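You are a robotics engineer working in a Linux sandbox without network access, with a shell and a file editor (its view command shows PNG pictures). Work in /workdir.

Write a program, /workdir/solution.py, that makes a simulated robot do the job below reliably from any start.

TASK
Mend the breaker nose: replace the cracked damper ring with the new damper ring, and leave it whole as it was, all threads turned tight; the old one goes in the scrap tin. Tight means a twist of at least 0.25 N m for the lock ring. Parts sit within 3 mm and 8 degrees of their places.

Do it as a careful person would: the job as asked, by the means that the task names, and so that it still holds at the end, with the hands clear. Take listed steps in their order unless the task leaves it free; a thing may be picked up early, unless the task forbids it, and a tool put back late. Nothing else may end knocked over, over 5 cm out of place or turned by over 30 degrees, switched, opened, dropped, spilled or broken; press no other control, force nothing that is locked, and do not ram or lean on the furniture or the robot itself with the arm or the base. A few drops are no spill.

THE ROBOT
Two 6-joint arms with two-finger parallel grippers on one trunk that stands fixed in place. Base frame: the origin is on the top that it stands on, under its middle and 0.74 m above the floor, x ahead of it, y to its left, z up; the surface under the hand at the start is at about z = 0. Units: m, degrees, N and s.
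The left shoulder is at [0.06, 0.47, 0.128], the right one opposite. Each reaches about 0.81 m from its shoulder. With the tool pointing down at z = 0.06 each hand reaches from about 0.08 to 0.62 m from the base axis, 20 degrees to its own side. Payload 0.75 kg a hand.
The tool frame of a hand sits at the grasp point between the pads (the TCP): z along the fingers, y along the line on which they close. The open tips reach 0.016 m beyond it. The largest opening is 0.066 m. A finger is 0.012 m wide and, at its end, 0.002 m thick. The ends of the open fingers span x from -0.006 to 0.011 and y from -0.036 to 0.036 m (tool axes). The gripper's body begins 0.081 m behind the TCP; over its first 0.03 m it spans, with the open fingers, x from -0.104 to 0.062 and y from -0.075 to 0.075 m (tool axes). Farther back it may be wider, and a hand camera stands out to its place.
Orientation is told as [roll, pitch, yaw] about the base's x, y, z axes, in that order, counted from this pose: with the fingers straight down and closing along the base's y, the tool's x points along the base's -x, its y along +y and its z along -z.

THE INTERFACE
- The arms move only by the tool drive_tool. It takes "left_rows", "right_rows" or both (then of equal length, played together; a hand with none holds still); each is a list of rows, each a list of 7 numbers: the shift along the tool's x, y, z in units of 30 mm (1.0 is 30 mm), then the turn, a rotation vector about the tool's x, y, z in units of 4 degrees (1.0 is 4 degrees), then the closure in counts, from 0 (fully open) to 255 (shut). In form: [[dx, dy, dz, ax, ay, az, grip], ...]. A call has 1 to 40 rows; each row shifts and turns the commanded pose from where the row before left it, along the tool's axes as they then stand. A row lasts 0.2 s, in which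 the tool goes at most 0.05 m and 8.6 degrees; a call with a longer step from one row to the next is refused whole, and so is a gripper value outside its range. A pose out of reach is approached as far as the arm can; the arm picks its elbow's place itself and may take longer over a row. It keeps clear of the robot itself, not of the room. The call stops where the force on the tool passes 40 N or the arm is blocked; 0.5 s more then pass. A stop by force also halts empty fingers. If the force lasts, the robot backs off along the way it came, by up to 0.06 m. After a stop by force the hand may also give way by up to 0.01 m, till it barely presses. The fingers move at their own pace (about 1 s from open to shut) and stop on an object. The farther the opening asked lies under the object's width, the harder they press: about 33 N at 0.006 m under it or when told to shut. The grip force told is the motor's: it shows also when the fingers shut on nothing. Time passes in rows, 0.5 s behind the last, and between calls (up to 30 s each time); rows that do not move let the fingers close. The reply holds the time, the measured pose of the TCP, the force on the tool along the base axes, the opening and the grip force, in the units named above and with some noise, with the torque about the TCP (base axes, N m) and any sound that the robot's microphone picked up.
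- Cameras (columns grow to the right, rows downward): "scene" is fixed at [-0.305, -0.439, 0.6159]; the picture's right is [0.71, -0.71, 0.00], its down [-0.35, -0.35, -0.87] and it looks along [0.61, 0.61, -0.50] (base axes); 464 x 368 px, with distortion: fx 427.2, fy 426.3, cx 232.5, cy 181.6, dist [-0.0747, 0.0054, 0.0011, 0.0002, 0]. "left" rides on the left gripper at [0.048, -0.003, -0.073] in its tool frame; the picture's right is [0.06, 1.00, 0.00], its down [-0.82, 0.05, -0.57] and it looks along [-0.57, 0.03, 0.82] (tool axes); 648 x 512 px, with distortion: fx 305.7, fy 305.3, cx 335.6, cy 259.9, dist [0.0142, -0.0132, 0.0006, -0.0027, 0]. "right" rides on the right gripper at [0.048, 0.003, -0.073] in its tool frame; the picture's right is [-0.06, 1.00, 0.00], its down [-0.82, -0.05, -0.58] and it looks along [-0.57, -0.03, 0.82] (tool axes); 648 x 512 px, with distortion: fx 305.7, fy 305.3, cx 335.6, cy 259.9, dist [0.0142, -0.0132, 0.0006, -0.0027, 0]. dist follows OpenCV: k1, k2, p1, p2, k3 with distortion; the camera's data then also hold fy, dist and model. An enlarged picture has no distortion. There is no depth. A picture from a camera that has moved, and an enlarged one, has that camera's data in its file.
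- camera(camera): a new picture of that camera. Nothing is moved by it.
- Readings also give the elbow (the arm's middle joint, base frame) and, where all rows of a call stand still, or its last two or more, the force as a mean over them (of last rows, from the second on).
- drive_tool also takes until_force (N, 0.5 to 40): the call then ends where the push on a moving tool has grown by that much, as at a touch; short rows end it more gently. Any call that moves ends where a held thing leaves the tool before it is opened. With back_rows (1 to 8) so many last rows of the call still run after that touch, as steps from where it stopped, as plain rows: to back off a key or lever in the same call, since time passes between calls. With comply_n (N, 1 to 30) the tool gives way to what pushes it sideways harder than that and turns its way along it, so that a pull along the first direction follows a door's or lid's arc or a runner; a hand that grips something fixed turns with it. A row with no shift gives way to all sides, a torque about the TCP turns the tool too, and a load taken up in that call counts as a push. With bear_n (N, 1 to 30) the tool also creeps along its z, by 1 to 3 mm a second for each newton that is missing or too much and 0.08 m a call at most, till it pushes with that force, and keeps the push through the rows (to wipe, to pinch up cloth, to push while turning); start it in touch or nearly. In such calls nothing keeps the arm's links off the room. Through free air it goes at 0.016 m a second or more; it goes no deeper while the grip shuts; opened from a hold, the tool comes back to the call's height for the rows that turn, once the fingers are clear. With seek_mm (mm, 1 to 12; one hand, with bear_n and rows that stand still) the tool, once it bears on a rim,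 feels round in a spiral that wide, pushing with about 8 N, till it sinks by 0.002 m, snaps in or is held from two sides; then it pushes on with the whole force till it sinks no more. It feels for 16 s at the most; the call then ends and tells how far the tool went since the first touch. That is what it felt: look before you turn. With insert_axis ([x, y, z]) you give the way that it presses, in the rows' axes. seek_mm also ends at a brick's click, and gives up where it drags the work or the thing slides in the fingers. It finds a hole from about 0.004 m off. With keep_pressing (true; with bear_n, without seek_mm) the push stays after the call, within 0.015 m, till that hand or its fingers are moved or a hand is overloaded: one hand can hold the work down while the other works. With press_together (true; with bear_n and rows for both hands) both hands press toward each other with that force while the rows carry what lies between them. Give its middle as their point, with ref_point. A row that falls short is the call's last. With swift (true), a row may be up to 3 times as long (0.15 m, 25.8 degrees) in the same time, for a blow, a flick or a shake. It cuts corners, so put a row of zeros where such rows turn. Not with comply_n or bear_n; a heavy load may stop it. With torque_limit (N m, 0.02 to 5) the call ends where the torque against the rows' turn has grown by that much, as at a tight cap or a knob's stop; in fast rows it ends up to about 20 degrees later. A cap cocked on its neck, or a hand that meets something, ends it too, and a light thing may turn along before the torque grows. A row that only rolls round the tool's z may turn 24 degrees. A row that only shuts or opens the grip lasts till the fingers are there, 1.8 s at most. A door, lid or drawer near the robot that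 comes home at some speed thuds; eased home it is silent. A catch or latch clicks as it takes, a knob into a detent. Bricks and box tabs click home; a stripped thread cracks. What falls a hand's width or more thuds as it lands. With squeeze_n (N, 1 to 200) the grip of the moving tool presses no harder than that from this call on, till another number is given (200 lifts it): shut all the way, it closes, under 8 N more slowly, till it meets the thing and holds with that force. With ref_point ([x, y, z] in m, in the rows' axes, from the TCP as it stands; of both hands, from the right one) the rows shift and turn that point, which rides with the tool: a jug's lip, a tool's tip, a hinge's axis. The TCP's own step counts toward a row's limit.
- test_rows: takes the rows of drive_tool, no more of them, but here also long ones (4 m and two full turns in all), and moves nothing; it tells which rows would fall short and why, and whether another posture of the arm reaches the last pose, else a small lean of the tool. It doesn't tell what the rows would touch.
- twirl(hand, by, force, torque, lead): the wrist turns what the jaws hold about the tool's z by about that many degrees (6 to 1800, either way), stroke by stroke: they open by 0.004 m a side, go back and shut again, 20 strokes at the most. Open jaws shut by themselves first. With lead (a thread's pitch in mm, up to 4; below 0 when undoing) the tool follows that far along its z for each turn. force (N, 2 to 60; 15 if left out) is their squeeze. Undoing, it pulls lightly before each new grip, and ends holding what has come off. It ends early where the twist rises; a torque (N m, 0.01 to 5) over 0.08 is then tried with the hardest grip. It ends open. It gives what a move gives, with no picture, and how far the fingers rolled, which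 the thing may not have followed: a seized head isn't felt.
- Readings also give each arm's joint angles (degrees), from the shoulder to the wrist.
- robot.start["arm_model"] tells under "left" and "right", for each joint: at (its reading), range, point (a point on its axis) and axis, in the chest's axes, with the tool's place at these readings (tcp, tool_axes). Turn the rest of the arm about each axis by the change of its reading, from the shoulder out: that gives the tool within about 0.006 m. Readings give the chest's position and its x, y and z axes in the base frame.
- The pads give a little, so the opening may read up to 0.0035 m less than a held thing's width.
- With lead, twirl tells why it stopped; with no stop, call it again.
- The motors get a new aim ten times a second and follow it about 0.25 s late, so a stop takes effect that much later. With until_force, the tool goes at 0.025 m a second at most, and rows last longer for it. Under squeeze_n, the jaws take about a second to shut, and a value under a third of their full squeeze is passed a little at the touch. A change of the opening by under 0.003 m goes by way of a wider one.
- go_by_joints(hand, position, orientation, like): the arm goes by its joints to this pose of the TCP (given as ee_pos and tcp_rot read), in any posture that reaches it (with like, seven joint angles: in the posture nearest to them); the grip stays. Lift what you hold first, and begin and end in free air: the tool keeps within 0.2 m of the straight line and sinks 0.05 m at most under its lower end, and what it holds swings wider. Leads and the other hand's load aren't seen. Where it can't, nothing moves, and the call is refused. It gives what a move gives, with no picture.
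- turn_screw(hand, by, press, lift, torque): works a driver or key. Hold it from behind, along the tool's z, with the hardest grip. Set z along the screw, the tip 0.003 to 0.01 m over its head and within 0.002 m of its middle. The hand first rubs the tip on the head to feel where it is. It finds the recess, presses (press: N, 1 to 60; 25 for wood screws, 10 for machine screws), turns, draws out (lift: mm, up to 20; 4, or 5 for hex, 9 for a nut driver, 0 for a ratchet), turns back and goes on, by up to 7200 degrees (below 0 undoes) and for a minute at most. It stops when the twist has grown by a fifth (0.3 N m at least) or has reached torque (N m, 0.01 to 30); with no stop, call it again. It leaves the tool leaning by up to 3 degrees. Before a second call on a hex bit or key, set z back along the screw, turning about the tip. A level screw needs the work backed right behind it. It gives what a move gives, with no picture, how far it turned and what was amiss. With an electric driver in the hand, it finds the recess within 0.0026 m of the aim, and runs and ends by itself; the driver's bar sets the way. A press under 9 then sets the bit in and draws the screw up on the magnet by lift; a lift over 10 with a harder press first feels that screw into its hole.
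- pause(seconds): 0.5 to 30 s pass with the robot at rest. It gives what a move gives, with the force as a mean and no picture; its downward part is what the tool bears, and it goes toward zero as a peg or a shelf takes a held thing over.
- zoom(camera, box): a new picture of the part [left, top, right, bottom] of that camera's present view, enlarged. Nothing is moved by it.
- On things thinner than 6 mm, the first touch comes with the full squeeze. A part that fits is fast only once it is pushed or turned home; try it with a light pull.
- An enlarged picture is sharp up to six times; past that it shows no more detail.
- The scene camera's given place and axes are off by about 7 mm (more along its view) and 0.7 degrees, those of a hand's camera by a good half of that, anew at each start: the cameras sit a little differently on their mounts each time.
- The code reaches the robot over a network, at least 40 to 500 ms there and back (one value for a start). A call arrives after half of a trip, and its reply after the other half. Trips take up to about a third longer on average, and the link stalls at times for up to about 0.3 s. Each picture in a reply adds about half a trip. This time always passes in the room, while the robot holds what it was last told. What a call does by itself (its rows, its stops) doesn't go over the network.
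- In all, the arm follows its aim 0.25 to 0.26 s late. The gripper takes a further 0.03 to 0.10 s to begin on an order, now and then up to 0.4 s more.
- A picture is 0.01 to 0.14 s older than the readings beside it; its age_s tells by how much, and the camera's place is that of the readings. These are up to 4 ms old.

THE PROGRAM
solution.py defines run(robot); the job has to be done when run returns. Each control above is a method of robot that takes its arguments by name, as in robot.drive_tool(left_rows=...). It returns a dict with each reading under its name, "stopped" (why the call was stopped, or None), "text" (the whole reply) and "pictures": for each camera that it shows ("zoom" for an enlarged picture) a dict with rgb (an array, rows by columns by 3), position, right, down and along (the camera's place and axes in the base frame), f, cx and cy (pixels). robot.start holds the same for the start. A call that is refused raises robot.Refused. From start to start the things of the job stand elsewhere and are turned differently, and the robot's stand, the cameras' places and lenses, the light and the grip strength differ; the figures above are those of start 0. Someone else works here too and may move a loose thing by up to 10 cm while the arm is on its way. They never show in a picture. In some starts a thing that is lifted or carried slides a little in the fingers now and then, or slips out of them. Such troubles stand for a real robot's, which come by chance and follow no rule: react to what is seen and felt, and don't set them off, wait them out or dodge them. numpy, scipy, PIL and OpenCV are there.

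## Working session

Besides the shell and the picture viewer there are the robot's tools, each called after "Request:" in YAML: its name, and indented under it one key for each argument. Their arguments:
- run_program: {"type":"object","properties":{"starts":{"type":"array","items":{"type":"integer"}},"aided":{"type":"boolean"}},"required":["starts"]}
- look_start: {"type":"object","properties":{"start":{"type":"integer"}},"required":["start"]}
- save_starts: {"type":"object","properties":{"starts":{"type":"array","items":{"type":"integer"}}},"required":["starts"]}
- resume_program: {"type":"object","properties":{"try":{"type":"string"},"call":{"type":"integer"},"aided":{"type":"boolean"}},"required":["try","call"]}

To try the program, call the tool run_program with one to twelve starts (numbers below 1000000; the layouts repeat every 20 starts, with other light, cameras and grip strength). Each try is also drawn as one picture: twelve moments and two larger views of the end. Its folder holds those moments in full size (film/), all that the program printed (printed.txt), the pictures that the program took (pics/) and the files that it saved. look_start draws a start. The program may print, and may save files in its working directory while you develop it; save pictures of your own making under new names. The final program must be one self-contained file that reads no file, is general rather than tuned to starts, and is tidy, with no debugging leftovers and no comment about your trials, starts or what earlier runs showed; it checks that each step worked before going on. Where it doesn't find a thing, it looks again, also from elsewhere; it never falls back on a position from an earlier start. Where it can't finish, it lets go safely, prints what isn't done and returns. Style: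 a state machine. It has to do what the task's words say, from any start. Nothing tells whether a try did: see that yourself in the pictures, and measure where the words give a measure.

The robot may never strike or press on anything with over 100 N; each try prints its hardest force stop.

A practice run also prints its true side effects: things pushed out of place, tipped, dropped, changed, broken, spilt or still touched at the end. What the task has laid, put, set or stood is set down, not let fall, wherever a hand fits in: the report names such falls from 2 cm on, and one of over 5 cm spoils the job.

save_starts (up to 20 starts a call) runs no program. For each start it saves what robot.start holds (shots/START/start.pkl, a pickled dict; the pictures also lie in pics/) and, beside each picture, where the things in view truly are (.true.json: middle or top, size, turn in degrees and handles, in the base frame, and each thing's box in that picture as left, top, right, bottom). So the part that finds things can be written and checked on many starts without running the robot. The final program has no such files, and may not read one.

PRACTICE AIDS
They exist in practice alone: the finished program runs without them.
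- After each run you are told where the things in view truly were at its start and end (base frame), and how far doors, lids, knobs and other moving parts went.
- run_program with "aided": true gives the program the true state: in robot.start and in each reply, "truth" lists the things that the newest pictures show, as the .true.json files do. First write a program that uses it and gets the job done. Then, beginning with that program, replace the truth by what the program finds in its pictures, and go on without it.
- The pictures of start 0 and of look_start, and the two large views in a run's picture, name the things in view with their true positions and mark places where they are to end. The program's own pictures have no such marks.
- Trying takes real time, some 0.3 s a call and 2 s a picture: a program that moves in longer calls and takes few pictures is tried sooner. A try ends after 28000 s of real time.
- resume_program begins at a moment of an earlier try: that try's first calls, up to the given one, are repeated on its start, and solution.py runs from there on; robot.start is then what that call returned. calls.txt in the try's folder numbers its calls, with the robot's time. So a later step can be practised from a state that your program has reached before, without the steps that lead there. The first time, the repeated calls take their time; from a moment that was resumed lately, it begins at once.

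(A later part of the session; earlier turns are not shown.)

```bash
cd /workdir && sed -n 520,1080p solution.py
```

```text
    edges = [arc(part.radius - 0.7 * BEVEL, part.height, 0.5, 2),
             foot[radius_at_brim(foot) > part.radius + blur]]
    if elevation(part, eye) > 4 * DEG:
        edges += [arc(part.radius, brim, -2, 0)]
    if elevation(part, eye) > GRAZING:
        edges += [arc(part.bore, brim, 0.4, 2), arc(part.bore + BEVEL, part.height, -2, 0),
                  floor[radius_at_brim(floor) < part.bore - blur]]
    if norm(eye[:2]) > 1.4 * eye[2] + part.radius:
        for angle in bearing(eye) + np.array([-1, 1]) * np.arccos(min(1, part.radius / norm(eye[:2]))):
            flank, count = part.radius * turn(angle * UP)[:, 0], int(part.height / (1.5 * MM))
            edges.append(line(flank, flank + part.height * UP, count, span=(0.1, 0.9)))
    return np.vstack(edges)


def likely_shifts(view, outline, frame, shifts, count):
    """Those of the shifts that lay the outline best on edges, kept apart from each other."""
    across = cross_directions(view, outline, frame)[2]
    logs = np.log(view.smooth + 15)
    pixels = view.pixels(outline[:, PLACE] + shifts[:, None], frame)
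    step = norm(sample(logs, pixels + 1.5 * across) - sample(logs, pixels - 1.5 * across), axis=2)
    score = np.minimum(step, 0.35).mean(1)
    for _ in range(count):
        best = shifts[score.argmax()]
        score[norm(shifts - best, axis=1) < 2.5 * MM] = 0
        yield best


def fit_part(view, part, guess, spread):
    """The part's pose as this picture shows it."""
    def outline_at(frame):
        return tube_outline(part, view.eye(frame))

    steps = [np.arange(-int(2.5 * wide / step), int(2.5 * wide / step) + 1) * step
             for wide, step in zip(spread, (0.8 * MM, 0.8 * MM, 2 * MM))]
    shifts = np.array(np.meshgrid(*steps)).reshape(3, -1).T
    pivot = part.pinch * UP
    fits = [fit_outline(view, outline_at, guess, [*spread, 1e-4], (3, 2, 2), pivot, [*shift, 0, 0, 0])
            for shift in likely_shifts(view, outline_at(guess), guess, shifts, 4)]
    return max(fits, key=hit_count)


def likeness(tints, part):
    """How well tints match the part's hue. The brass of the collar pales where it glares."""
    glare = np.clip((tints[..., LIGHT] - 0.25) / 0.2, 0, 1) * (part == COLLAR)
    return np.exp(-0.5 * (norm(tints[..., :2] - part.hue[:2], axis=-1) / part.hue[2] / (1 + glare)) ** 2)


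def looks_like(view, part, frame):
    """Whether the part's colour shows at that pose."""
    z = part.height if elevation(part, view.eye(frame)) > GRAZING else part.height / 2
    pixels = view.pixels(circle((part.radius + part.bore) / 2, z, 36)[:, PLACE], frame)
    return np.mean(view.shows(pixels) & (likeness(sample(view.tints, pixels[None]), part) > 0.5)) > 0.5


def stands_alone(view, part, frame):
    """Whether bare table shows all round the part at that pose."""
    pixels = view.pixels(drum(part.radius + 4 * MM, -4 * MM, part.height + 4 * MM), frame)
    halo = cv2.convexHull(pixels.astype("f4"))
    return np.mean(view.shows(halo) & wooden(sample(view.tints, halo))) > 0.8


def roundness(tints, radii):
    """How clearly edges run along circles of these radii round each cell."""
    along_x, along_y = np.gradient(tints, axis=(0, 1))
    grain = ((along_x + 1j * along_y) ** 2).sum(2)
    grain /= abs(grain) + 0.04 ** 2
    spokes = PATCH[..., 0] + 1j * PATCH[..., 1]
    rims = sum(np.exp(-0.5 * ((abs(spokes) - radius) / MM) ** 2) for radius in radii)
    stencil = rims / rims.sum() * np.exp(2j * np.angle(spokes))
    return cv2.filter2D(grain.real, -1, stencil.real) + cv2.filter2D(grain.imag, -1, stencil.imag)


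def find_part(view, part, region, floor, expected):
    """The part's pose, if it shows in the region on a floor of that height; else None.

    In the cells where it is expected, a clear shape will do without the colour.
    """
    top = floor + part.height
    tints, shown = from_above(view, top)
    coloured, face = likeness(tints, part) * shown, hoop((part.radius + part.bore) / 2)
    alike = cv2.filter2D(coloured, -1, face / face.sum())
    circular = roundness(tints, (part.radius, part.bore))
    places = list(peaks(circular * np.maximum(alike, expected) * region - 0.15, 3, part.radius))
    for place in places:
        fit = fit_part(view, part, pose(place + floor * UP), [1.2 * MM, 1.2 * MM, 0.7 * MM, DEG, DEG])
        shape = (at_cells(circular, place) + fit.share) * (fit.count > 47)
        if shape > 1.15 and looks_like(view, part, fit.frame) or shape > 1.5 and at_cells(expected, place):
            return pose(fit.frame[:3, 3])
    patches = blurred(coloured, 0.7 * part.radius)
    lone = patches - cv2.dilate(patches, hoop(1.7 * part.radius))
    places[1:] = [*peaks(lone * region - 0.08, 2, part.radius), *peaks(depth_in(expected) * region, 1, 0)]
    fits = [fit for place in places for fit in fit_askew(view, part, place + top * UP, floor)
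            if looks_like(view, part, fit.frame)
            and (evidence(fit) > 45 or fit.share > 0.66 and stands_alone(view, part, fit.frame))]
    return max(fits, key=evidence).frame if fits else None


def fit_askew(view, part, place, floor):
    """Fits of the part at any tilt, resting on the floor on the line of sight through that place."""
    eye = view.camera[:3, 3]
    for tilt, count in [(18 * DEG, 6), (42 * DEG, 10), (66 * DEG, 12), (90 * DEG, 24)]:
        height = floor + part.radius * np.sin(tilt) + part.height / 2 * np.cos(tilt)
        centre = eye + (place - eye) * (height - eye[2]) / (place - eye)[2]
        for hinge in circle(tilt, 0, count)[:, PLACE]:
            guess = pose(centre, turn(hinge)) @ pose(-part.height / 2 * UP)
            if view.eye(guess)[2] > part.height / 2:
                yield fit_part(view, part, guess, [2 * MM] * 3 + [7 * DEG] * 2)


def drum(radius, foot, top):
    return np.vstack([circle(radius, z, 24)[:, PLACE] for z in (foot, top)])


def find_on_spindle(view, part, jig):
    """The part's pose, if it shows on the spindle, level or else cocked; otherwise None."""
    fingers, fits = view.covered, []
    for tilts, play, least in [([0 * UP], 1, 15), (circle(19 * DEG, 0, 6)[:, PLACE], 6, 35)]:
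        for foot in np.arange(part.seat + 3 * MM, SHAFT_TOP + 14 * MM, 10 * MM):
            top = foot + part.height
            view.covered = fingers.copy()
            for radius, end in [(14 * MM, SHAFT_TOP), (10.5 * MM, SPINDLE_TOP)]:
                if top < end:
                    view.cover(drum(radius, top - 3 * MM, end), jig)
            spread = [0.4 * MM * play ** 0.5] * 2 + [3 * MM] + [play * DEG] * 2
            for tilt in tilts:
                fit = fit_part(view, part, jig @ pose(foot * UP, turn(tilt)), spread)
                plain = fit.share > 0.85 and fit.count > 55 and foot > part.seat + 12 * MM
                if plain or fit.share > 0.5 and fit.count > least and looks_like(view, part, fit.frame):
                    fits.append(fit)
        best = max(fits, key=hit_count).frame if fits else None
        if fits and best[2, 3] < part.seat + 7 * MM:
            break
    return best


# ---------------------------------------------------------------- the arms

JOINTS = [0, 1, 3, 4, 5, 6]
SHOULDER, ROLL = 1, 5
ALL_JOINTS, BUT_SHOULDER = np.ones(6), np.arange(6) != SHOULDER
LOWEST = np.array([-30, -17, 26, -60, 12, -169]) * DEG
HIGHEST = np.array([120, 67, 170, 60, 122, 169]) * DEG
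ELBOW_IN = np.array([0, 7, 0, 0, 0, 0]) * DEG
STICKING = np.array([0.15, 1.05, 0.38, 0.25, 0.28, 0.35]) * DEG
SAG = np.array([0, -0.35, 0, 0.3, 0, 0]) * DEG
BIAS_SPREAD = np.r_[np.array([4, 1, 1, 3, 3, 4]) * DEG, np.array([40, 40, 2, 1.5, 1.5]) * MM]
MOST_LAG = np.array([5 * MM, 5 * MM, 12 * MM, 1.5 * DEG, 1.5 * DEG, 5 * DEG])
WIDEST = 66 * MM
TIP = 16 * MM


def hand_at(position, yaw, lean=0.0):
    """The tool's pose with the fingertips at that place, pointing down but for a lean about their middle."""
    upright = pose(TIP * UP, FINGERS_DOWN)
    step = np.array([0, 0, 2 * MM * abs(lean), 0, lean, 0])
    return level(position, yaw) @ nudged(upright, step, np.array([-3.2 * MM, 0, 0]))


def senses(turns):
    return np.clip(turns / (0.1 * DEG), -1, 1)


class Chain:
    """An arm's kinematics, as its motors know them."""

    def __init__(self, start, side):
        model = start["arm_model"][side]
        chest = np.array(start["chest position"])
        self.home = np.radians(model["at"])[JOINTS]
        self.points = np.array(model["point"])[JOINTS] + chest
        self.axes = [axis / norm(axis) for axis in np.array(model["axis"])[JOINTS]]
        axes = Rotation.from_matrix(np.array(model["tool_axes"]).T).as_matrix()
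        self.tool = pose(model["tcp"] + chest, axes)

    def forward(self, joints):
        """The tool's pose and Jacobian."""
        link, axes, points = np.eye(4), [], []
        for axis, point, angle in zip(self.axes, self.points, joints - self.home):
            axes.append(link[:3, :3] @ axis)
            points.append(carried(link, point))
            rotation = turn(axis * angle)
            link = link @ pose(point - rotation @ point, rotation)
        tool = link @ self.tool
        return tool, np.c_[np.cross(axes, tool[:3, 3] - points), axes].T

    def solve(self, goal, joints, moving=ALL_JOINTS):
        """The joints, from these on, that bring the tool nearest to the goal."""
        weight = np.array([1, 1, 1, 0.05, 0.05, 0.05])
        for _ in range(15):
            tool, slope = self.forward(joints)
            slope = slope * moving * weight[:, None]
            miss = gap(goal, tool) * weight
            step = np.linalg.solve(slope.T @ slope + 1e-7 * np.eye(6), slope.T @ miss)
            joints = joints + step / max(1, abs(step).max() / 0.4)
            if abs(step).max() < 1e-5:
                break
        return joints


class Arm:
    """One arm, moved by the true pose of its tool, which it learns from sightings of the jig.

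    The bias holds what the six joints truly have beyond their readings, a shift of the whole arm
    and a shift of the fingers off the wrist's axis.
    """

    def __init__(self, robot, side):
        self.robot, self.side = robot, side
        self.chain = Chain(robot.start, side)
        self.inward = -np.sign(self.chain.points[SHOULDER][1])
        view = View(robot.start["pictures"][side])
        fit = fit_fingers(view, self.chain.tool, robot.start[side + "_grip_width"])
        self.told_mount = inverse(self.chain.tool) @ view.camera
        self.mount, self.mount_count = inverse(fit.frame) @ view.camera, fit.count
        self.forget()
        self.lag, self.sticking = np.zeros(6), STICKING
        self.closure, self.snapped = 0.0, False
        self.read(robot.start)
        self.aim = self.joints

    # What the arm knows

    def forget(self):
        self.bias = np.zeros(11)
        self.doubt = np.diag(BIAS_SPREAD) ** 2
        self.sighted_at = None

    def read(self, reply):
        side = self.side
        rotation = Rotation.from_euler("xyz", reply[side + "_tcp_rot"], degrees=True).as_matrix()
        told = pose(reply[side + "_ee_pos"], rotation @ FINGERS_DOWN)
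        rounded = np.radians(reply[side + "_joint angles"])[JOINTS]
        self.joints = self.chain.solve(told, rounded, BUT_SHOULDER)
        self.opening = reply[side + "_grip_width"]
        self.squeeze = reply[side + "_gripper_force"]
        self.twist = reply[side + "_wrist_torque"][2]
        self.snapped |= "snap" in reply["text"]
        self.reply = reply

    def tool_at(self, joints, bias=None):
        bias = self.bias if bias is None else bias
        return pose(bias[6:9]) @ self.chain.forward(joints + bias[:6])[0] @ pose([*bias[9:], 0])

    @property
    def tool(self):
        return self.tool_at(self.joints)

    @property
    def tips(self):
        return carried(self.tool, TIP * UP)

    @property
    def yaw(self):
        return bearing(-self.tool[:, 0])

    @property
    def shoulder(self):
        return (self.chain.points[SHOULDER] + self.bias[6:9]) * [1, 1, 0]

    def distance(self, position):
        return norm((position - self.shoulder)[..., :2], axis=-1)

    def post(self, swing, distance, height, roll=0):
        """A pose at that distance from the shoulder; swing and roll are in degrees, inward."""
        way = turn(self.inward * swing * DEG * UP)[:, 0]
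        return hand_at(self.shoulder + distance * way + height * UP, self.inward * (swing + roll) * DEG)

    def outward(self, position):
        return bearing(position - self.shoulder)

    def joints_for(self, tool, near=None, moving=ALL_JOINTS):
        """The readings at which the tool truly has that pose."""
        if near is None:
            outward = self.outward(tool[:3, 3])
            roll = wrapped(outward - bearing(-tool[:, 0]))
            near = np.array([self.inward * outward, 0.3, 1.3, 0, 1.5, self.inward * roll])
        goal = pose(-self.bias[6:9]) @ tool @ pose([*-self.bias[9:], 0])
        return wrapped(self.chain.solve(goal, near + self.bias[:6], moving) - self.bias[:6])

    def reaches(self, tool, margin=0):
        joints = self.joints_for(tool)
        return (norm(gap(tool, self.tool_at(joints))) < 1e-4
                and (joints > LOWEST + margin).all() and (joints < HIGHEST).all())

    def within_reach(self, tool):
        """That pose, eased as little as the arm needs: near by moved out, far off leant and drawn in."""
        tips = carried(tool, TIP * UP)
        out = turn(self.outward(tips) * UP)[:, 0]
        for step in range(16):
            for shift, lean in [(step, 0), (min(6 - step, 0), min(step, 6))]:
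                eased = nudged(tool, np.r_[out * shift * 15 * MM, np.cross(out, UP) * lean * 3 * DEG], tips)
                if self.reaches(eased, ELBOW_IN):
                    return eased
        raise Trouble(f"the {self.side} arm does not reach that far")

    def look(self, find_mount=False):
        """A new picture of the hand's camera, with the camera's true pose."""
        view = View(self.robot.camera(camera=self.side)["pictures"][self.side])
        self.joints = self.chain.solve(view.camera @ inverse(self.told_mount), self.joints)
        if find_mount:
            view.camera = self.tool @ self.told_mount
            fit = fit_fingers(view, self.tool, self.opening)
            if fit.count > self.mount_count:
                self.mount, self.mount_count = inverse(fit.frame) @ view.camera, fit.count
        view.camera = self.tool @ self.mount
        cover_fingers(view, self.tool, self.opening)
        return view

    def learn(self, view, fit, jig):
        """Corrects the bias by a sighting of the jig (a Kalman step)."""
        if self.sighted_at is not None:
            moved = min(1.0, 0.1 + norm(self.joints - self.sighted_at))
            self.doubt[:6, :6] += moved * np.diag(np.array([0.1, 0.1, 0.1, 0.3, 0.3, 0.2]) * DEG) ** 2
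        self.sighted_at = self.joints
        seen = self.mount @ inverse(view.camera) @ fit.frame
        noise = 4 * inverse(fit.information + np.eye(6))
        noise += np.diag([0.1 * MM] * 3 + [0.03 * DEG] * 3) ** 2

        def miss_at(bias):
            return gap(inverse(jig) @ self.tool_at(self.joints, bias) @ seen, np.eye(4))

        bias = self.bias
        for _ in range(3):
            miss, slope = slopes(miss_at, bias)
            gain = self.doubt @ slope.T @ inverse(slope @ self.doubt @ slope.T + noise)
            bias = self.bias - gain @ (miss + slope @ (self.bias - bias))
        self.bias, self.doubt = bias, self.doubt - gain @ slope @ self.doubt
        view.camera = self.tool @ self.mount

    # What the arm does

    def roll_rows(self, angle, swing):
        """Rows that turn the hand about its own axis, anticlockwise from above."""
        count = int(np.ceil(abs(angle) / swing + 1e-9))
        self.aim = self.aim - self.inward * angle * np.eye(6)[ROLL]
        return [[0, 0, 0, 0, 0, float(-angle / count / (4 * DEG)), self.closure]] * count

    def rows_to(self, joints, stride=35 * MM):
        """Rows that take the command along a straight line to the pose of these joints."""
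        roll = self.inward * (self.aim - joints)[ROLL]
        rows = self.roll_rows(roll, 22 * DEG) if abs(roll) > 45 * DEG else []
        here, there = (self.chain.forward(end)[0] for end in (self.aim, joints))
        way = gap(there, here)
        count = int(np.ceil(max(1, norm(way[:3]) / stride, norm(way[3:]) / (7 * DEG))))
        for between in np.linspace(self.aim, joints, count + 1)[1:]:
            there = pose(here[:3, 3] + way[:3] / count, self.chain.forward(between)[0][:3, :3])
            step = gap(inverse(here) @ there, np.eye(4)) / ([30 * MM] * 3 + [4 * DEG] * 3)
            rows.append([*step.tolist(), self.closure])
            here = there
        self.aim = joints
        return rows

    def still(self, count):
        return [[0.0] * 6 + [self.closure]] * count

    def drive(self, rows, **options):
        """Plays the rows, and tells whether they ran to their end."""
        for first in range(0, len(rows), 40):
            options[self.side + "_rows"] = rows[first:first + 40]
            self.read(self.robot.drive_tool(**options))
            if self.reply["stopped"] or "as far as the arm can" in self.reply["text"]:
                self.aim, self.lag = self.joints, np.zeros(6)
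                return False
        return True

    def move(self, *tools, stride=35 * MM, halt=1):
        """Goes through the poses. Each joint is led by its friction and eased at the end."""
        rows, joints = [], self.joints
        for tool in tools:
            before, joints = joints, self.joints_for(tool)
            command = joints + SAG + np.linalg.solve(self.chain.forward(joints)[1], self.lag)
            rows += self.rows_to(command + self.sticking * senses(joints - before), stride) + self.still(halt)
        if not self.drive(rows + self.still(2 - halt) + self.rows_to(command)):
            raise Trouble(f"the {self.side} arm was stopped: {self.reply['stopped'] or 'out of reach'}")

    def glide(self, tool, stride=4 * MM):
        """Goes there slowly, along a straight line."""
        start, way = self.tool, gap(tool, self.tool)
        count = int(np.ceil(max(1, norm(way[:3]) / stride)))
        self.move(*(nudged(start, way * (step + 1) / count) for step in range(count)), halt=0)

    def settle(self, tool, sideways, upright, tries=10):
        """Trims the pose in free air, sparing the shoulder, which sticks most."""
        for attempt in range(tries + 1):
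            miss = gap(tool, self.tool)
            there = norm(miss[:2]) < sideways and abs(miss[2]) < upright and norm(miss[3:5]) < 1.3 * DEG
            if there or attempt == tries:
                return there
            joints = self.joints_for(tool, self.joints, BUT_SHOULDER)
            if norm(gap(tool, self.tool_at(joints))[3:]) > 0.7 * DEG:
                joints = self.joints_for(tool)
            sense = senses(joints - self.joints)
            self.move(self.tool_at(joints), stride=10 * MM)
            short = (joints - self.joints) * sense
            self.sticking = np.clip(self.sticking + 0.3 * short, 0.3 * STICKING, 1.6 * STICKING)
            self.lag = np.clip(self.lag + 0.2 * gap(self.tool_at(joints), self.tool), -MOST_LAG, MOST_LAG)

    def roll(self, angle, swing, **options):
        """Rolls the hand, and tells how far it turned."""
        before = self.joints[ROLL]
        self.drive(self.roll_rows(angle, swing), **options)
        return self.inward * (before - self.joints[ROLL])

    def spread(self, opening):
        """Sets the opening for the moves to come."""
        self.closure = float(np.interp(opening / MM, [0, 6, 18.8, 35, 50, 66], [255, 230, 180, 120, 60, 0]))

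    def grip(self, opening):
        self.spread(opening)
        self.drive(self.still(2))


# ---------------------------------------------------------------- what stands on the bench

WHOLE = [NEW, COLLAR, SLEEVE, LOCK, CAP]
PLATE_HALF, PLATE_TOP = np.array([56, 62]) * MM, 8 * MM
FLANGE_HALF, FLANGE_TOP = 35 * MM, 18 * MM
MAST_DRUMS = np.array([(52, 0, 58), (40, 58, 104)]) * MM
SLANT = 0.4  # how far the leaflet leans back for its height
HOVER = 45 * MM
UPRIGHT, ANY_LEAN = [0.0], np.array([0, 15, -15, 28, -28, 45, -45]) * DEG
Grasp = namedtuple("Grasp", "tool lean room")


def open_for(part):
    return min(2 * part.radius + 14 * MM, WIDEST)


@cache
def underside(opening):
    """Points on the hand's fingers, rail, camera, bracket and wrist, in the tool's frame."""
    def slab(back, front, half, rise):
        return np.array([(x, y, 16 - rise) for x in np.linspace(back, front, int(front - back) // 8 + 2)
                         for y in np.linspace(-half, half, int(half) // 4 + 2)]) * MM

    half = opening / 2 / MM
    return np.vstack([slab(-3, 9, half + 2, 0), slab(-9, 14, half + 9, 15), slab(-14, 19, half + 16, 31),
                      slab(-27, 29, half + 28, 60), slab(-24, 24, 78, 90), slab(30, 66, 12, 86),
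                      slab(-36, 36, 46, 100), slab(-104, -36, 25, 112), slab(-117, -104, 25, 126),
                      slab(-38, 38, 38, 160), slab(-42, 42, 42, 195)])


class Bench:
    """What is known of the jig, the tin, the parts and the free table round them."""

    def __init__(self):
        self.jig = self.tin = self.mast = None
        self.stack = [OLD, COLLAR, SLEEVE, LOCK, CAP]
        self.loose = {}  # the poses of the parts that lie about
        self.tried = []  # the hand's poses that have not got hold of a loose part
        self.wood = np.zeros(TABLE.shape[:2], bool)
        self.known = np.zeros_like(self.wood)
        self.from_tall = None

    @property
    def nose(self):
        return self.jig[:3, 3]

    @property
    def drums(self):
        return [(part.radius + MM, part.seat, part.seat + part.height) for part in self.stack]

    @property
    def scrapped(self):
        return OLD in self.loose and self.in_tin(self.place_of(OLD))

    def place_of(self, part):
        return middle(part, self.loose[part])

    def in_tin(self, position):
        return outside_box(position, self.tin, TIN_HALF) < -15 * MM

    def from_mast(self, points):
        """How far points lie from the axis of the robot's mast, which leans back."""
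        x, y, z = np.moveaxis(points - self.mast, -1, 0)
        return np.hypot(np.maximum(x + 0.15 * np.maximum(z - 75 * MM, 0), 0), y)

    def cover_nose(self, view):
        for radius, foot, top in [*JIG_DRUMS, *self.drums]:
            if view.shows(view.pixels(drum(radius, foot, top), self.jig)).any():
                view.cover(drum(radius + MM, foot, top), self.jig)

    def chart(self, view):
        """Charts the bare table that the picture shows. Whatever is unknown and big is taken to be tall."""
        self.cover_nose(view)
        tints, shown = from_above(view, 0)
        eye = view.camera[:3, 3]
        self.wood |= blurred(wooden(tints) & shown & around(eye, 1.4 * eye[2]), 3 * MM) > 0.7
        self.known |= (self.wood | around(self.mast, 60 * MM)
                       | (outside_box(TABLE, self.jig, PLATE_HALF) < 15 * MM)
                       | (outside_box(TABLE, self.tin, TIN_HALF) < 15 * MM))
        unknown = depth_in(~self.known)
        self.from_tall = depth_in(unknown < 32 * MM) - np.maximum(unknown, 32 * MM)

    def find(self, view, part, near=None):
        """Looks for a loose part in the picture, and notes its pose if it shows."""
        self.chart(view)
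        region, expected = self.from_tall > 0, np.zeros_like(self.wood)
        if near is not None:
            region, expected = region & around(near, 0.14), around(near, 7 * MM)
        on_plate = outside_box(TABLE, self.jig, PLATE_HALF) < 10 * MM
        floors = np.where(on_plate, PLATE_TOP, TIN_FLOOR * self.in_tin(TABLE))
        for floor in np.unique(floors):
            frame = find_part(view, part, region & (floors == floor), floor, expected)
            if frame is not None:
                self.loose[part] = frame
                return True
        return False

    def spot_tin(self, views, region=True, least=0.72):
        """Looks for the tin in the pictures, and notes its pose if it shows that clearly."""
        for view in views:
            self.cover_nose(view)
        trials = [find_tin(view, region & ~around(self.nose, 0.1)) for view in views]
        tin, clearness = max(trials, key=lambda trial: trial[1])
        if clearness > least:
            self.tin = tin
        return clearness > least

    def vacant(self, view, part, place):
        """Whether bare table, or the tin's floor, still shows round the place. If not, that is charted."""
        self.cover_nose(view)
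        tints, shown = from_above(view, place[2])
        if self.in_tin(place):
            strange = (tints[..., RED] + tints[..., YELLOW] > -0.12) & self.in_tin(TABLE)
        else:
            strange = ~wooden(tints) & around(place, part.radius + 15 * MM)
        strange = blurred(shown & strange, 3 * MM) > 0.7
        if strange.sum() > 40:
            self.wood &= ~strange
        return strange.sum() <= 40

    def clearance(self, arm, tool, part):
        """How far the hand at that pose, and its forearm, keep from all things but that part."""
        points, wrist = carried(tool, underside(open_for(part))), carried(tool, -0.2 * UP)
        z, forearm = points[:, 2], np.linspace(wrist, arm.shoulder + wrist * UP, 25)
        slant = np.clip(self.nose[0] - points[:, 0], -SLANT * z, SLANT * z)
        posts = [(self.nose, radius, top) for radius, _, top in [*JIG_DRUMS, *self.drums]]
        posts += [(self.mast, radius, top) for radius, _, top in MAST_DRUMS]
        posts += [(self.place_of(other), other.radius, 2 * self.place_of(other)[2])
                  for other in self.loose if other != part]
        gaps = [np.maximum(norm((points - place)[:, :2], axis=1) - radius, z - top)
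                for place, radius, top in posts]
        gaps += [np.maximum(outside_box(points, self.jig, PLATE_HALF), z - PLATE_TOP),
                 np.maximum(outside_box(points, self.jig, FLANGE_HALF), z - FLANGE_TOP),
                 np.maximum(abs(outside_box(points, self.tin, TIN_HALF - MM)) - 2 * MM, z - TIN_RIM),
                 at_cells(self.from_tall, points + np.outer(slant, [1, 0, 0])),
                 self.from_mast(points) - 22 * MM, self.from_mast(forearm) - 69 * MM,
                 norm(forearm - self.nose - SPINDLE_TOP * UP, axis=1) - 48 * MM]
        return np.hstack(gaps).min()

    def best_grasp(self, arm, part, frame, leans=UPRIGHT, liked_yaw=None, sway=0.0):
        """The hand's pose at a part that lies so, with the first lean that keeps clear of other things.

        The hand is also free to sway that far to both sides. The lean told is that against the part.
        """
        outward = arm.outward(frame[:3, 3])
        liked_yaw = outward if liked_yaw is None else liked_yaw
        best = Grasp(None, 0, -1)
        for lean in leans:
            trials = []
```

```bash
cd /workdir && sed -n 1080,1420p solution.py
```

```text
            trials = []
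            for yaw in [liked_yaw, *(outward + np.arange(-150, 151, 10) * DEG)]:
                top = topped(part, frame, -hand_at(0 * UP, yaw, lean)[:3, 2])
                ahead, aside, up = turn(-yaw * UP) @ top[:3, 2]
                against = lean - np.arctan2(ahead, up)
                if abs(aside) < 0.1:
                    tips = carried(top, part.pinch * UP) - 5 * MM * ahead ** 2 * UP
                    tools = [hand_at(tips, yaw, lean + more) for more in sorted({0, sway, -sway}, key=abs)]
                    room = min(self.clearance(arm, tool, part) for tool in tools)
                    merit = min(room, 20 * MM) - 2 * MM * abs(wrapped(yaw - liked_yaw))
                    trials.append((merit, room, against, tools))
            for _, room, against, tools in sorted(trials, key=lambda trial: -trial[0]):
                if room > best.room and all(self.allows(arm, tool) for tool in tools):
                    best = Grasp(tools[0], against, room)
                    break
            if best.room > (8 if lean else 2) * MM:
                break
        return best

    def allows(self, arm, tool):
        """Whether the arm can come down to that pose, and has not tried much the same in vain."""
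        ways = [gap(tool, other) for other in self.tried]
        return (all(norm(way[:3]) > 10 * MM or norm(way[3:]) > 14 * DEG for way in ways)
                and arm.reaches(tool) and arm.reaches(raised(tool, HOVER)))

    def free_spot(self, part, hands, sway):
        """A place on the bare table, near the nose, that these hands (arm and lean) get at."""
        room = [depth_in(self.wood) - part.radius - 4 * MM, outside_box(TABLE, self.tin, TIN_HALF) - 37 * MM,
                self.from_tall - 47 * MM, self.from_mast(TABLE) - 122 * MM]
        room += [norm((TABLE - self.place_of(other))[..., :2], axis=2) - part.radius - other.radius - 24 * MM
                 for other in self.loose]
        cost = norm((TABLE - self.nose)[..., :2], axis=2)
        for arm in {arm for arm, _ in hands}:
            cost += 0.8 * np.maximum(abs(arm.distance(TABLE) - 0.39), 0.05)
        for spare in (18 * MM, 6 * MM):
            for place in peaks((np.min(room, 0) > spare) / cost, 60, (30 if sway else 12) * MM):
                grasps = (self.best_grasp(arm, part, pose(place), [lean], sway=sway) for arm, lean in hands)
                if all(grasp.room > spare for grasp in grasps):
                    return place
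        raise Trouble(f"there is no free place for the {part.name}")


# ---------------------------------------------------------------- the job

State = Enum("State", "SURVEY CHART CHOOSE UNSCREW TAKE_OFF UNHOOK PUT_DOWN TURN_OVER SEARCH "
                      "PICK_UP SLIDE_ON SCREW INSPECT RECOVER GIVE_UP WITHDRAW DONE")
CARRY, POISE = 175 * MM, 161 * MM
FROM_MAST = 175 * MM
PAD = 1.5 * MM
PITCH = 1.5 * MM
THREAD = 3 * 360 * DEG
STROKE = 300 * DEG
SWAY = 45 * DEG
TIGHT, WELL_TIGHT = 0.36, 0.44  # N m as read: the twist asked for, the wrist's friction and a margin
MOST_STEPS, MOST_TROUBLES = 160, 14


class Job:
    """The state machine. Each state is a method of its name, which returns the next state."""

    def __init__(self, robot):
        self.robot = robot
        self.bench = Bench()
        self.arms = [Arm(robot, side) for side in ("left", "right")]
        self.arm = self.arms[1]
        self.views = {}
        self.part = None
        self.held = None  # the held part's pose in the tool's frame
        self.lean = 0.0  # how the hand leans when the held part is level
        self.proud = 0.0  # how far the top part sits above its seat
        self.cocked = None  # the top part's pose, if it hangs askew
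        self.undone = 0.0  # how far the lock ring is turned back
        self.tight = True
        self.fallen = set()  # parts that have slipped, and so may lie either way up
        self.missed = set()  # parts that a search has not found
        self.upended = False  # whether the part has proved to be upside down
        self.liked_yaw = {}
        self.steps = self.troubles = 0

    def run(self):
        state = State.SURVEY
        while state != State.DONE:
            state = self.step(state)
        for lack in self.lacks():
            print("Not done:", lack)

    def step(self, state):
        self.steps += 1
        ending = state in (State.GIVE_UP, State.WITHDRAW)
        if not ending and (self.steps > MOST_STEPS or self.troubles > MOST_TROUBLES):
            return State.GIVE_UP
        try:
            return getattr(self, state.name.lower())()
        except (Trouble, self.robot.Refused) as trouble:
            self.note(trouble)
            return State(state.value + 1) if ending else State.RECOVER

    def note(self, trouble):
        print("Trouble:", trouble)
        self.troubles += 1

    def lacks(self):
        if not self.bench.scrapped:
            yield f"the {OLD.name} is not in the scrap tin"
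        yield from (f"the {part.name} is not on the nose" for part in WHOLE if part not in self.bench.stack)
        if not self.tight:
            yield f"the {LOCK.name} is not tight"

    # Moving

    def aloft(self, tool):
        """The pose above this one at which the hand and its load pass over the spindle."""
        lowest = (tool @ self.held)[2, 3] if self.held is not None else tool[2, 3] - TIP
        return self.arm.within_reach(raised(tool, max(0, CARRY - lowest)))

    def off_mast(self, tool):
        """That pose, shifted till the hand can roll without meeting the robot's mast."""
        if self.bench.mast is None:
            return tool
        away = (tool[:3, 3] - self.bench.mast) * [1, 1, 0]
        return pose(away * max(0, FROM_MAST / norm(away) - 1)) @ tool

    def travel(self, tool):
        """Goes up, and across to above that pose."""
        route = [self.arm.tool]
        for point in map(self.aloft, (route[0], self.off_mast(route[0]), self.off_mast(tool), tool)):
            way = gap(point, route[-1])
            if norm(way[:3]) > 7 * MM or norm(way[3:]) > 4 * DEG:
                route.append(point)
        if route[1:]:
            self.arm.move(*route[1:])

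    def rest(self):
        self.travel(self.arm.post(68, 0.33, 0.3))
        self.travel(self.arm.post(25, 0.33, 0.32))

    def use(self, arm):
        if arm is not self.arm:
            self.rest()
            self.arm = arm
            self.travel(arm.post(68, 0.33, 0.3))

    def at_nose(self, height, roll=0.0):
        """The hand's pose with its fingertips at that height on the spindle."""
        return hand_at(self.bench.nose + height * UP, self.arm.outward(self.bench.nose) + roll)

    def placing(self, tool, place):
        """That pose of the hand, shifted so that the held part's foot is at the place."""
        return pose(place - (tool @ self.held)[:3, 3]) @ tool

    def press(self, tool, distance):
        """Commands the hand that far up or down along the pose's upright; tells how far it went."""
        before = self.arm.tool[2, 3]
        self.arm.glide(raised(tool, before + distance - tool[2, 3]))
        return (self.arm.tool[2, 3] - before) * np.sign(distance)

    # Gripping

    def straddle(self, tool):
        """Brings the open fingers round the part, lining them up just above it."""
        arm, part = self.arm, self.part
        over = raised(tool, part.height - part.pinch + 12 * MM)
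        above = arm.tool[2, 3] - over[2, 3]
        if above > 30 * MM:
            arm.glide(over, 10 * MM)
        if above > -8 * MM:
            if not arm.settle(raised(over, arm.tool[2, 3] - over[2, 3]), 3.5 * MM, 6 * MM):
                raise Trouble(f"the fingers did not settle over the {part.name}")
            arm.glide(raised(tool, 2 * MM), 8 * MM)
            if arm.tool[2, 3] > tool[2, 3] + 11 * MM:
                raise Trouble(f"the fingers met something beside the {part.name}")
        if not (arm.settle(tool, 1.1 * MM, 1.4 * MM, 4) or arm.settle(tool, 1.8 * MM, 2 * MM)):
            raise Trouble(f"the fingers did not settle round the {part.name}")

    def pinch(self, shut=False):
        """Grips the part. Unless shut, the fingers stop short of the spindle if the part slips out."""
        self.arm.grip(0 if shut else 2 * self.part.bore)
        if not self.grips():
            raise Trouble(f"the fingers missed the {self.part.name}")

    def grips(self):
        return self.arm.squeeze > 8 and abs(self.arm.opening + 1.3 * MM - 2 * self.part.radius) < 2.5 * MM

    @property
    def holding(self):
        return self.held is not None and self.grips()

    def let_go(self):
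        self.arm.grip(open_for(self.part))
        self.held, self.lean = None, 0.0

    @property
    def foot(self):
        return (self.arm.tool @ self.held)[2, 3]

    @property
    def seat(self):
        """The height at which the part's foot rests on the spindle."""
        turns = np.clip(self.undone, 0, THREAD) / (360 * DEG)
        return self.part.seat + (PITCH * turns if self.part == LOCK else 0)

    def take_hold(self, roll=0.0, shut=False):
        """Grips the top part on the spindle, with the wrist at that roll; returns the hand's pose."""
        arm, part = self.arm, self.part
        tool = self.at_nose(self.seat + self.proud + part.pinch, roll) @ pose([0 if shut else -PAD, 0, 0])
        if norm(gap(tool, arm.tool)[:3]) < 12 * MM:
            self.let_go()
            arm.move(raised(tool, 2 * MM))
        else:
            arm.spread(open_for(part))
            self.travel(tool)
        self.sight()
        self.straddle(tool)
        self.pinch(shut)
        return tool

    def draw_off(self):
        """Lifts the held part along the spindle, if it is there, till it is clear."""
        arm, nose = self.arm, self.bench.nose
        for height in (SHAFT_TOP + 6 * MM, CARRY):
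            if norm((arm.tips - nose)[:2]) < 25 * MM and self.foot < height - 5 * MM:
                arm.glide(arm.within_reach(self.placing(hand_at(nose, arm.yaw), nose + height * UP)), 5 * MM)
        if not self.grips():
            raise Trouble(f"the {self.part.name} slipped")

    # Looking

    def look(self):
        """A picture from the working hand; it also tells how the held part lies in the fingers."""
        arm, part, view = self.arm, self.part, self.arm.look()
        if self.held is not None:
            if not self.grips():
                raise Trouble(f"the {part.name} slipped")
            body = drum(part.radius + MM, 0, part.height)
            centred = arm.tool @ pose(self.held[:3, 3] * [1, 0, 1], hand_at(0 * UP, 0, self.lean)[:3, :3].T)
            view.cover(body, centred, 0)
            fit = fit_part(view, part, centred, [3 * MM, 0.3 * MM, 3.3 * MM, 0.2 * DEG, 3 * DEG])
            self.held = inverse(arm.tool) @ (fit.frame if fit.share > 0.5 else centred)
            cover_fingers(view, arm.tool, arm.opening)
            view.cover(body, arm.tool @ self.held)
        return view

    def sight(self):
        """A picture by which the arm, if the jig shows well, corrects where it takes itself to be."""
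        view = self.look()
        fit = fit_jig(view, self.bench.jig, self.bench.drums)
        if fit.share > 0.8 and fit.count > 90:
            self.arm.learn(view, fit, self.bench.jig)
        return view

    def seen_on_spindle(self):
        """Looks from above whether the part is on the spindle, and notes if it is too high or askew."""
        self.travel(self.at_nose(CARRY, (0, 0, 50, -50)[self.troubles % 4] * DEG))
        frame = find_on_spindle(self.sight(), self.part, self.bench.jig)
        self.proud, self.cocked = 0.0, None
        if frame is not None and frame[2, 3] > self.seat + 4.5 * MM:
            self.proud = frame[2, 3] - self.seat
            self.cocked = frame if frame[2, 2] < np.cos(8 * DEG) else None
        return frame is not None

    # Deciding

    @property
    def goal(self):
        """Where the part belongs; None stands for the spindle, here and below."""
        return self.bench.tin if self.part == OLD else None

    def carrier(self, frame):
        """The arm to take the part from that pose: at best upright, and one that also reaches its goal."""
        def drawbacks(arm):
            return not self.serves(arm, frame), not self.delivers(arm), max(map(arm.distance, ends))

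        ends = [self.bench.nose if end is None else end[:3, 3] for end in (frame, self.goal)]
        arms = [arm for arm in self.arms if self.serves(arm, frame, ANY_LEAN)]
        if not arms:
            self.bench.loose.pop(self.part)
            self.bench.tried.clear()
            raise Trouble(f"no hand gets at the {self.part.name}")
        return min(arms, key=drawbacks)

    def serves(self, arm, frame, leans=UPRIGHT):
        """Whether the arm can take or leave the part at that pose."""
        nose, part = self.bench.nose, self.part
        if frame is not None:
            return self.bench.best_grasp(arm, part, frame, leans).room > 0
        foot = SHAFT_TOP + 6 * MM if part == OLD else POISE + 10 * MM
        return (arm is min(self.arms, key=lambda other: other.distance(nose))
                or arm.reaches(hand_at(nose + (foot + part.pinch) * UP, arm.outward(nose))))

    def delivers(self, arm):
        """Whether the arm can bring the part on. There is room to turn it over away from the tin."""
        if self.upended:
            return arm is max(self.arms, key=lambda other: other.distance(self.bench.tin[:3, 3]))
        return self.serves(arm, self.goal)

    def removal(self):
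        """The state that gets the top part off the spindle."""
        if self.cocked is not None:
            return State.UNHOOK
        return State.UNSCREW if self.part == LOCK and self.undone < THREAD else State.TAKE_OFF

    def delivery(self):
        """The state that brings the held part on."""
        stack = self.bench.stack + [self.part]
        due = stack == WHOLE[:len(stack)] and not self.lean and not self.upended
        return State.SLIDE_ON if due and self.serves(self.arm, None) else State.PUT_DOWN

    # States

    def survey(self):
        """An arm finds the jig, learns its own errors by it from all round, and looks over the table."""
        arm, bench = self.arms[len(self.views)], self.bench
        arm.spread(WIDEST)
        self.use(arm)
        for swing, roll in np.roll([(68, 0), (57, 0), (79, 0), (68, -30)], -self.troubles, 0):
            self.travel(arm.post(swing, 0.32, 0.28, roll))
            arm.forget()
            views = [arm.look(find_mount=True)]
            fit = find_jig(views[0], blue_places(views[0]), bench.drums)
            if fit:
                break
        else:
            raise Trouble("the jig was not seen")
        if not self.views:
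            bench.jig = level(fit.frame[:3, 3] * [1, 1, 0], bearing(fit.frame[:, 0]))
        arm.learn(views[0], fit, bench.jig)
        for back, height, roll in [(60, 220, 0), (30, 200, -150), (0, 190, -65)]:
            way = turn(arm.outward(bench.nose) * UP)[:, 0]
            self.travel(pose(-back * MM * way) @ self.at_nose(height * MM, arm.inward * roll * DEG))
            views.append(arm.look())
            fit = find_jig(views[-1], [bench.jig], bench.drums)
            if not fit:
                raise Trouble("the jig was lost from sight")
            arm.learn(views[-1], fit, bench.jig)
        for swing, roll in [(76, -75), (50, -20)]:
            self.travel(arm.post(swing, 0.33, 0.29, roll))
            views.append(arm.look())
        self.views[arm.side] = views
        return State.SURVEY if len(self.views) < len(self.arms) else State.CHART

    def chart(self):
```

```bash
cd /workdir && sed -n 1420,1740p solution.py; cp solution.py dev/solution_040.py
```

```text
    def chart(self):
        bench, views = self.bench, sum(self.views.values(), [])
        self.views = {}
        if not bench.spot_tin(views):
            raise Trouble("the scrap tin was not seen")
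        bench.mast = np.mean([arm.bias[6:9] for arm in self.arms], 0)
        for view in views:
            bench.chart(view)
        for view in views:
            if bench.find(view, NEW):
                break
        return State.CHOOSE

    def choose(self):
        """Picks the next step from where the parts are."""
        bench, stack = self.bench, self.bench.stack
        if stack != WHOLE[:len(stack)]:
            self.part = stack[-1]
            self.use(self.carrier(None))
            return self.removal()
        if stack[-1:] == [LOCK] and not self.tight:
            self.part = LOCK
            self.use(self.carrier(None))
            return State.SCREW
        if not bench.scrapped and (OLD not in self.missed or stack == WHOLE):
            self.part = OLD
        elif stack != WHOLE:
            self.part = WHOLE[len(stack)]
        else:
            return State.WITHDRAW
        if self.part not in bench.loose:
            return State.SEARCH
        self.use(self.carrier(bench.loose[self.part]))
        return State.PICK_UP

    def unscrew(self):
        self.take_hold(-STROKE / 2, shut=True)
        self.tight = False
        self.undone += self.arm.roll(STROKE, 15 * DEG)
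        return self.removal()

    def take_off(self):
        arm, part, bench = self.arm, self.part, self.bench
        tool = self.take_hold()
        held = inverse(arm.tool) @ level(bench.nose + (self.seat + self.proud) * UP, arm.yaw)
        start = arm.tool[2, 3]
        for pull in (15, 21, 27, 33) if part == CAP else (15, 21):
            arm.glide(raised(tool, pull * MM))
            if arm.tool[2, 3] > start + 4.5 * MM:
                break
        else:
            arm.glide(tool)
            if part == LOCK:
                self.undone = THREAD - DEG
            raise Trouble(f"the {part.name} does not come off")
        self.held, self.proud = held, 0.0
        bench.stack.pop()
        self.draw_off()
        return self.delivery()

    def unhook(self):
        """Takes off a part that hangs askew: grips it as squarely as the arm can, and rights it."""
        arm, part, nose = self.arm, self.part, self.bench.nose
        frame, self.cocked, self.proud = self.cocked, None, 0.0
        tilt = np.arccos(frame[2, 2])
        for share, sense in product((1, 0.5, 0), (1, -1)):
            yaw = bearing(sense * frame[:, 2])
            tool = hand_at(carried(frame, part.pinch * UP), yaw, share * sense * tilt)
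            if arm.reaches(raised(tool, 25 * MM)):
                break
        arm.spread(open_for(part))
        self.travel(hand_at(nose, yaw))
        self.sight()
        self.straddle(tool)
        self.pinch()
        self.held, self.lean = inverse(arm.tool) @ frame, (share - 1) * sense * tilt
        self.bench.stack.pop()
        arm.glide(self.placing(hand_at(nose, arm.yaw), nose + self.foot * UP))
        self.draw_off()
        return self.delivery()

    def put_down(self):
        """Sets the held part down: the old ring in the tin, any other on a free spot."""
        arm, part = self.arm, self.part
        if not self.delivers(arm):
            self.set_down(*self.over_free_spot(self.arms))
        elif part == OLD and not self.lean:
            self.set_down(*self.over_tin())
            self.over_tin()
        else:
            self.set_down(*self.over_free_spot([arm], SWAY * self.upended))
            if self.upended and part in self.bench.loose:
                return State.TURN_OVER
        return State.CHOOSE

    def set_down(self, place, tool):
        """Lowers the held part till its foot or rim touches there, lets go, and looks where it lies."""
        arm, part, bench = self.arm, self.part, self.bench
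        arm.move(self.placing(tool, place + HOVER * UP))
        if not bench.vacant(self.look(), part, place):
            raise Trouble(f"the place for the {part.name} has changed")
        place = place + part.radius * np.sin(max(abs(self.lean) - SWAY, 0)) * UP
        tool = self.placing(tool, place)
        arm.glide(raised(tool, 6 * MM), 8 * MM)
        for _ in range(4):
            stalled = self.press(tool, -7 * MM) < 3.5 * MM
            if self.foot < place[2] + (3 * MM if stalled else 0):
                break
        if self.foot > place[2] + (14 if self.lean else 6) * MM:
            raise Trouble(f"the {part.name} met something on its way down")
        self.let_go()
        self.liked_yaw[part] = arm.yaw
        arm.glide(raised(tool, HOVER), 10 * MM)
        bench.find(self.look(), part, place)

    def over_tin(self):
        """Follows the tin till it shows right below; returns its middle and the hand's pose there."""
        bench = self.bench
        for aside in (0, -25, 30, -50, 0):
            place = bench.tin[:3, 3] + TIN_FLOOR * UP
            tool, _, room = bench.best_grasp(self.arm, OLD, pose(place))
            if room < 0:
                raise Trouble("the hand does not get into the tin")
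            self.travel(raised(tool, 0.19) @ pose([-aside * MM, 0, 0]))
            seen = bench.spot_tin([self.look()], around(place, 0.14), 0.5)
            if seen and norm((bench.tin[:3, 3] - place)[:2]) < 12 * MM:
                return bench.tin[:3, 3] + TIN_FLOOR * UP, tool
        raise Trouble("the scrap tin was not seen")

    def over_free_spot(self, arms, sway=0.0):
        """Goes to a spot within reach of these arms that shows free; returns it and the hand's pose."""
        bench, part, lean = self.bench, self.part, np.clip(self.lean, -SWAY, SWAY)
        for _ in range(5):
            place = bench.free_spot(part, {(self.arm, lean), *((arm, 0.0) for arm in arms)}, sway)
            tool = bench.best_grasp(self.arm, part, pose(place), [lean], sway=sway).tool
            self.travel(tool)
            if bench.vacant(self.look(), part, place):
                return place, tool
        raise Trouble(f"there is no free place for the {part.name}")

    def turn_over(self):
        """Turns the part over where it lies: a quarter turn onto its side, a new grip, and another."""
        arm, part, bench = self.arm, self.part, self.bench
        self.upended = False
        tool, _, room = bench.best_grasp(arm, part, bench.loose[part], UPRIGHT, arm.yaw, SWAY)
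        if room <= 0:
            raise Trouble(f"there is no room to turn the {part.name} over")
        place, on_side = bench.place_of(part), part.radius - part.height / 2
        arc = [nudged(tool, np.r_[0 * UP, lean * tool[:3, 1]], place) for lean in np.linspace(SWAY, -SWAY, 5)]
        arm.move(*(raised(step, HOVER) for step in arc[1::-1]))
        for before, after, back in [(0, on_side, arc), (on_side, 0, arc[2:])]:
            self.straddle(raised(arc[0], before))
            self.pinch()
            arm.move(*(raised(step, 20 * MM) for step in arc))
            arm.settle(raised(arc[-1], after + 3 * MM), 2 * MM, 1.5 * MM)
            self.press(arc[-1], -4 * MM)
            self.let_go()
            arm.move(*(raised(step, after or HOVER) for step in back[::-1]))
        bench.find(self.look(), part, place)
        return State.CHOOSE

    def search(self):
        """Looks over the whole table for the part, with one hand after the other."""
        for arm in sorted(self.arms, key=lambda other: other is not self.arm):
            self.use(arm)
            for post in [None, (68, 0.33, 0.29, 0), (50, 0.33, 0.29, -20), (76, 0.33, 0.29, -75),
                         (70, 0.4, 0.26, -150), (72, 0.44, 0.22, 80), (85, 0.33, 0.29, 110),
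                         (60, 0.46, 0.22, -60), (25, 0.33, 0.29, -80)]:
                self.travel(arm.post(*post) if post else arm.tool)
                if self.bench.find(self.look(), self.part):
                    self.missed.discard(self.part)
                    return State.CHOOSE
        self.missed.add(self.part)
        self.troubles += 2
        raise Trouble(f"the {self.part.name} was not seen")

    def pick_up(self):
        """Closes in on a loose part, looking again at each height, as it may have been moved."""
        arm, part, bench = self.arm, self.part, self.bench
        place, axis = bench.place_of(part), bench.loose[part][:3, 2]
        grasp = bench.best_grasp(arm, part, bench.loose[part], ANY_LEAN, self.liked_yaw.pop(part, None))
        if grasp.room <= 0:
            return State.CHOOSE
        bench.tried.append(grasp.tool)
        arm.spread(open_for(part))
        self.travel(grasp.tool)
        tool = grasp.tool
        for hovering in (False, True) if axis[2] == 1 else (True,):
            if hovering:
                arm.move(raised(tool, HOVER))
            if not bench.find(self.look(), part, place) and hovering:
                del bench.loose[part]
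                self.liked_yaw[part] = arm.yaw + 100 * DEG
                return State.SEARCH
            shift = bench.place_of(part) - place
            if norm(shift) > 12 * MM or abs(axis @ bench.loose[part][:3, 2]) < np.cos(10 * DEG):
                bench.tried.pop()
                return State.CHOOSE
            tool = pose(shift) @ grasp.tool @ pose([-PAD, 0, 0])
        self.straddle(tool)
        self.pinch()
        self.held = inverse(arm.tool) @ topped(part, bench.loose.pop(part), -tool[:3, 2])
        self.lean = grasp.lean
        bench.tried.clear()
        arm.glide(raised(tool, HOVER), 10 * MM)
        return self.delivery()

    def slide_on(self):
        """Lines the held part up over the spindle, and lowers it to its seat."""
        arm, part, bench = self.arm, self.part, self.bench
        if part == LOCK:
            self.undone = THREAD
        self.travel(self.at_nose(0))
        arm.snapped = False
        for attempt, offset in enumerate([(0, 0), (0, 0), (1, 0), (-1, 0), (0, 1), (0, -1)]):
            self.sight()
            over = self.placing(self.at_nose(0), bench.nose + np.r_[offset, 0] * 1.2 * MM + POISE * UP)
            arm.settle(arm.within_reach(over), 0.7 * MM, 4 * MM, 6)
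            if self.lower(over):
                break
            if attempt and self.foot < self.seat + 10 * MM:
                self.let_go()
                raise Trouble(f"the {part.name} stops short of its seat and is gripped anew")
            self.draw_off()
        else:
            raise Trouble(f"the {part.name} does not go onto the spindle")
        if part == CAP and part in self.fallen and not arm.snapped:
            self.upended = True
            raise Trouble("the dust cap does not snap on")
        self.let_go()
        bench.stack.append(part)
        arm.glide(self.aloft(self.at_nose(0)), 10 * MM)
        return State.INSPECT

    def lower(self, tool):
        """Feels the held part down the spindle, pressing lightly; tells whether it reached its seat."""
        stalls = 0
        while stalls < 2:
            if self.part == CAP and self.foot < SPINDLE_TOP - 5 * MM:
                depth = (13 + 6 * stalls) * MM
            elif self.foot < SHAFT_TOP - 4 * MM:
                depth = max(self.foot - self.seat + 4 * MM, 7 * MM)
            else:
                depth = max(self.foot - SPINDLE_TOP + 2 * MM, 9 * MM)
            stalls = stalls + 1 if self.press(tool, -depth) < 1.5 * MM else 0
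            if self.foot < self.seat + 0.7 * MM:
                return True
        return self.foot < self.seat + 2.5 * MM

    def screw(self):
        """One stroke of the lock ring. Where the twist rises, it goes on till two readings say tight."""
        arm = self.arm
        self.press(self.take_hold(STROKE / 2, shut=True), -6 * MM)
        self.undone += arm.roll(-STROKE, (15 if self.undone > 1.3 * STROKE else 8) * DEG, torque_limit=0.15)
        if "torque" not in str(arm.reply["stopped"]) and self.undone > -THREAD:
            return State.SCREW
        if not -THREAD < self.undone < 400 * DEG:
            self.note("the lock ring's thread has not taken")
            self.undone, self.upended = max(self.undone, 0), LOCK in self.fallen
            return State.UNSCREW
        twists = [0, 0]
        while len(twists) < 12 and twists[-2] < WELL_TIGHT:
            arm.roll(-2.5 * DEG, 3 * DEG)
            twists = sorted([*twists, arm.twist])
        self.let_go()
        if twists[-2] < TIGHT:
            raise Trouble("the lock ring is not tight yet")
        print(f"The lock ring is tight: the wrist reads {twists[-2]:.2f} N m.")
        self.tight, self.undone = True, 0.0
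        return State.INSPECT

    def inspect(self):
        """Looks whether the top part has come to its seat; if not, it is taken off to go on anew."""
        return self.removal() if self.seen_on_spindle() and self.proud else State.CHOOSE

    def recover(self):
        """Gets the hand clear, and finds out where the part in hand has got to."""
        bench, part = self.bench, self.part
        if bench.mast is None:
            return State.SURVEY
        if self.holding:
            self.draw_off()
            return State.PUT_DOWN
        self.let_go()
        self.arm.glide(self.aloft(self.arm.tool), 10 * MM)
        if part in bench.loose:
            return State.CHOOSE
        self.use(self.carrier(None))
        seen, fallen = self.seen_on_spindle(), part not in bench.stack
        bench.stack = [other for other in bench.stack if other != part] + [part] * seen
        if fallen:
            self.fallen.add(part)
            self.upended = False
        if not seen:
            return State.CHOOSE if part in self.missed else State.SEARCH
        self.missed.discard(part)
        return self.removal() if fallen or self.proud else State.CHOOSE

    def give_up(self):
        """Sets down what the hand holds: on the table, or else on the spindle."""
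        if self.holding:
            try:
                self.draw_off()
                self.set_down(*self.over_free_spot([self.arm]))
            except Trouble:
                if self.holding:
                    self.slide_on()
        return State.WITHDRAW

    def withdraw(self):
        self.arm.grip(WIDEST)
        self.held = None
        self.rest()
        return State.DONE


def run(robot):
    Job(robot).run()
```

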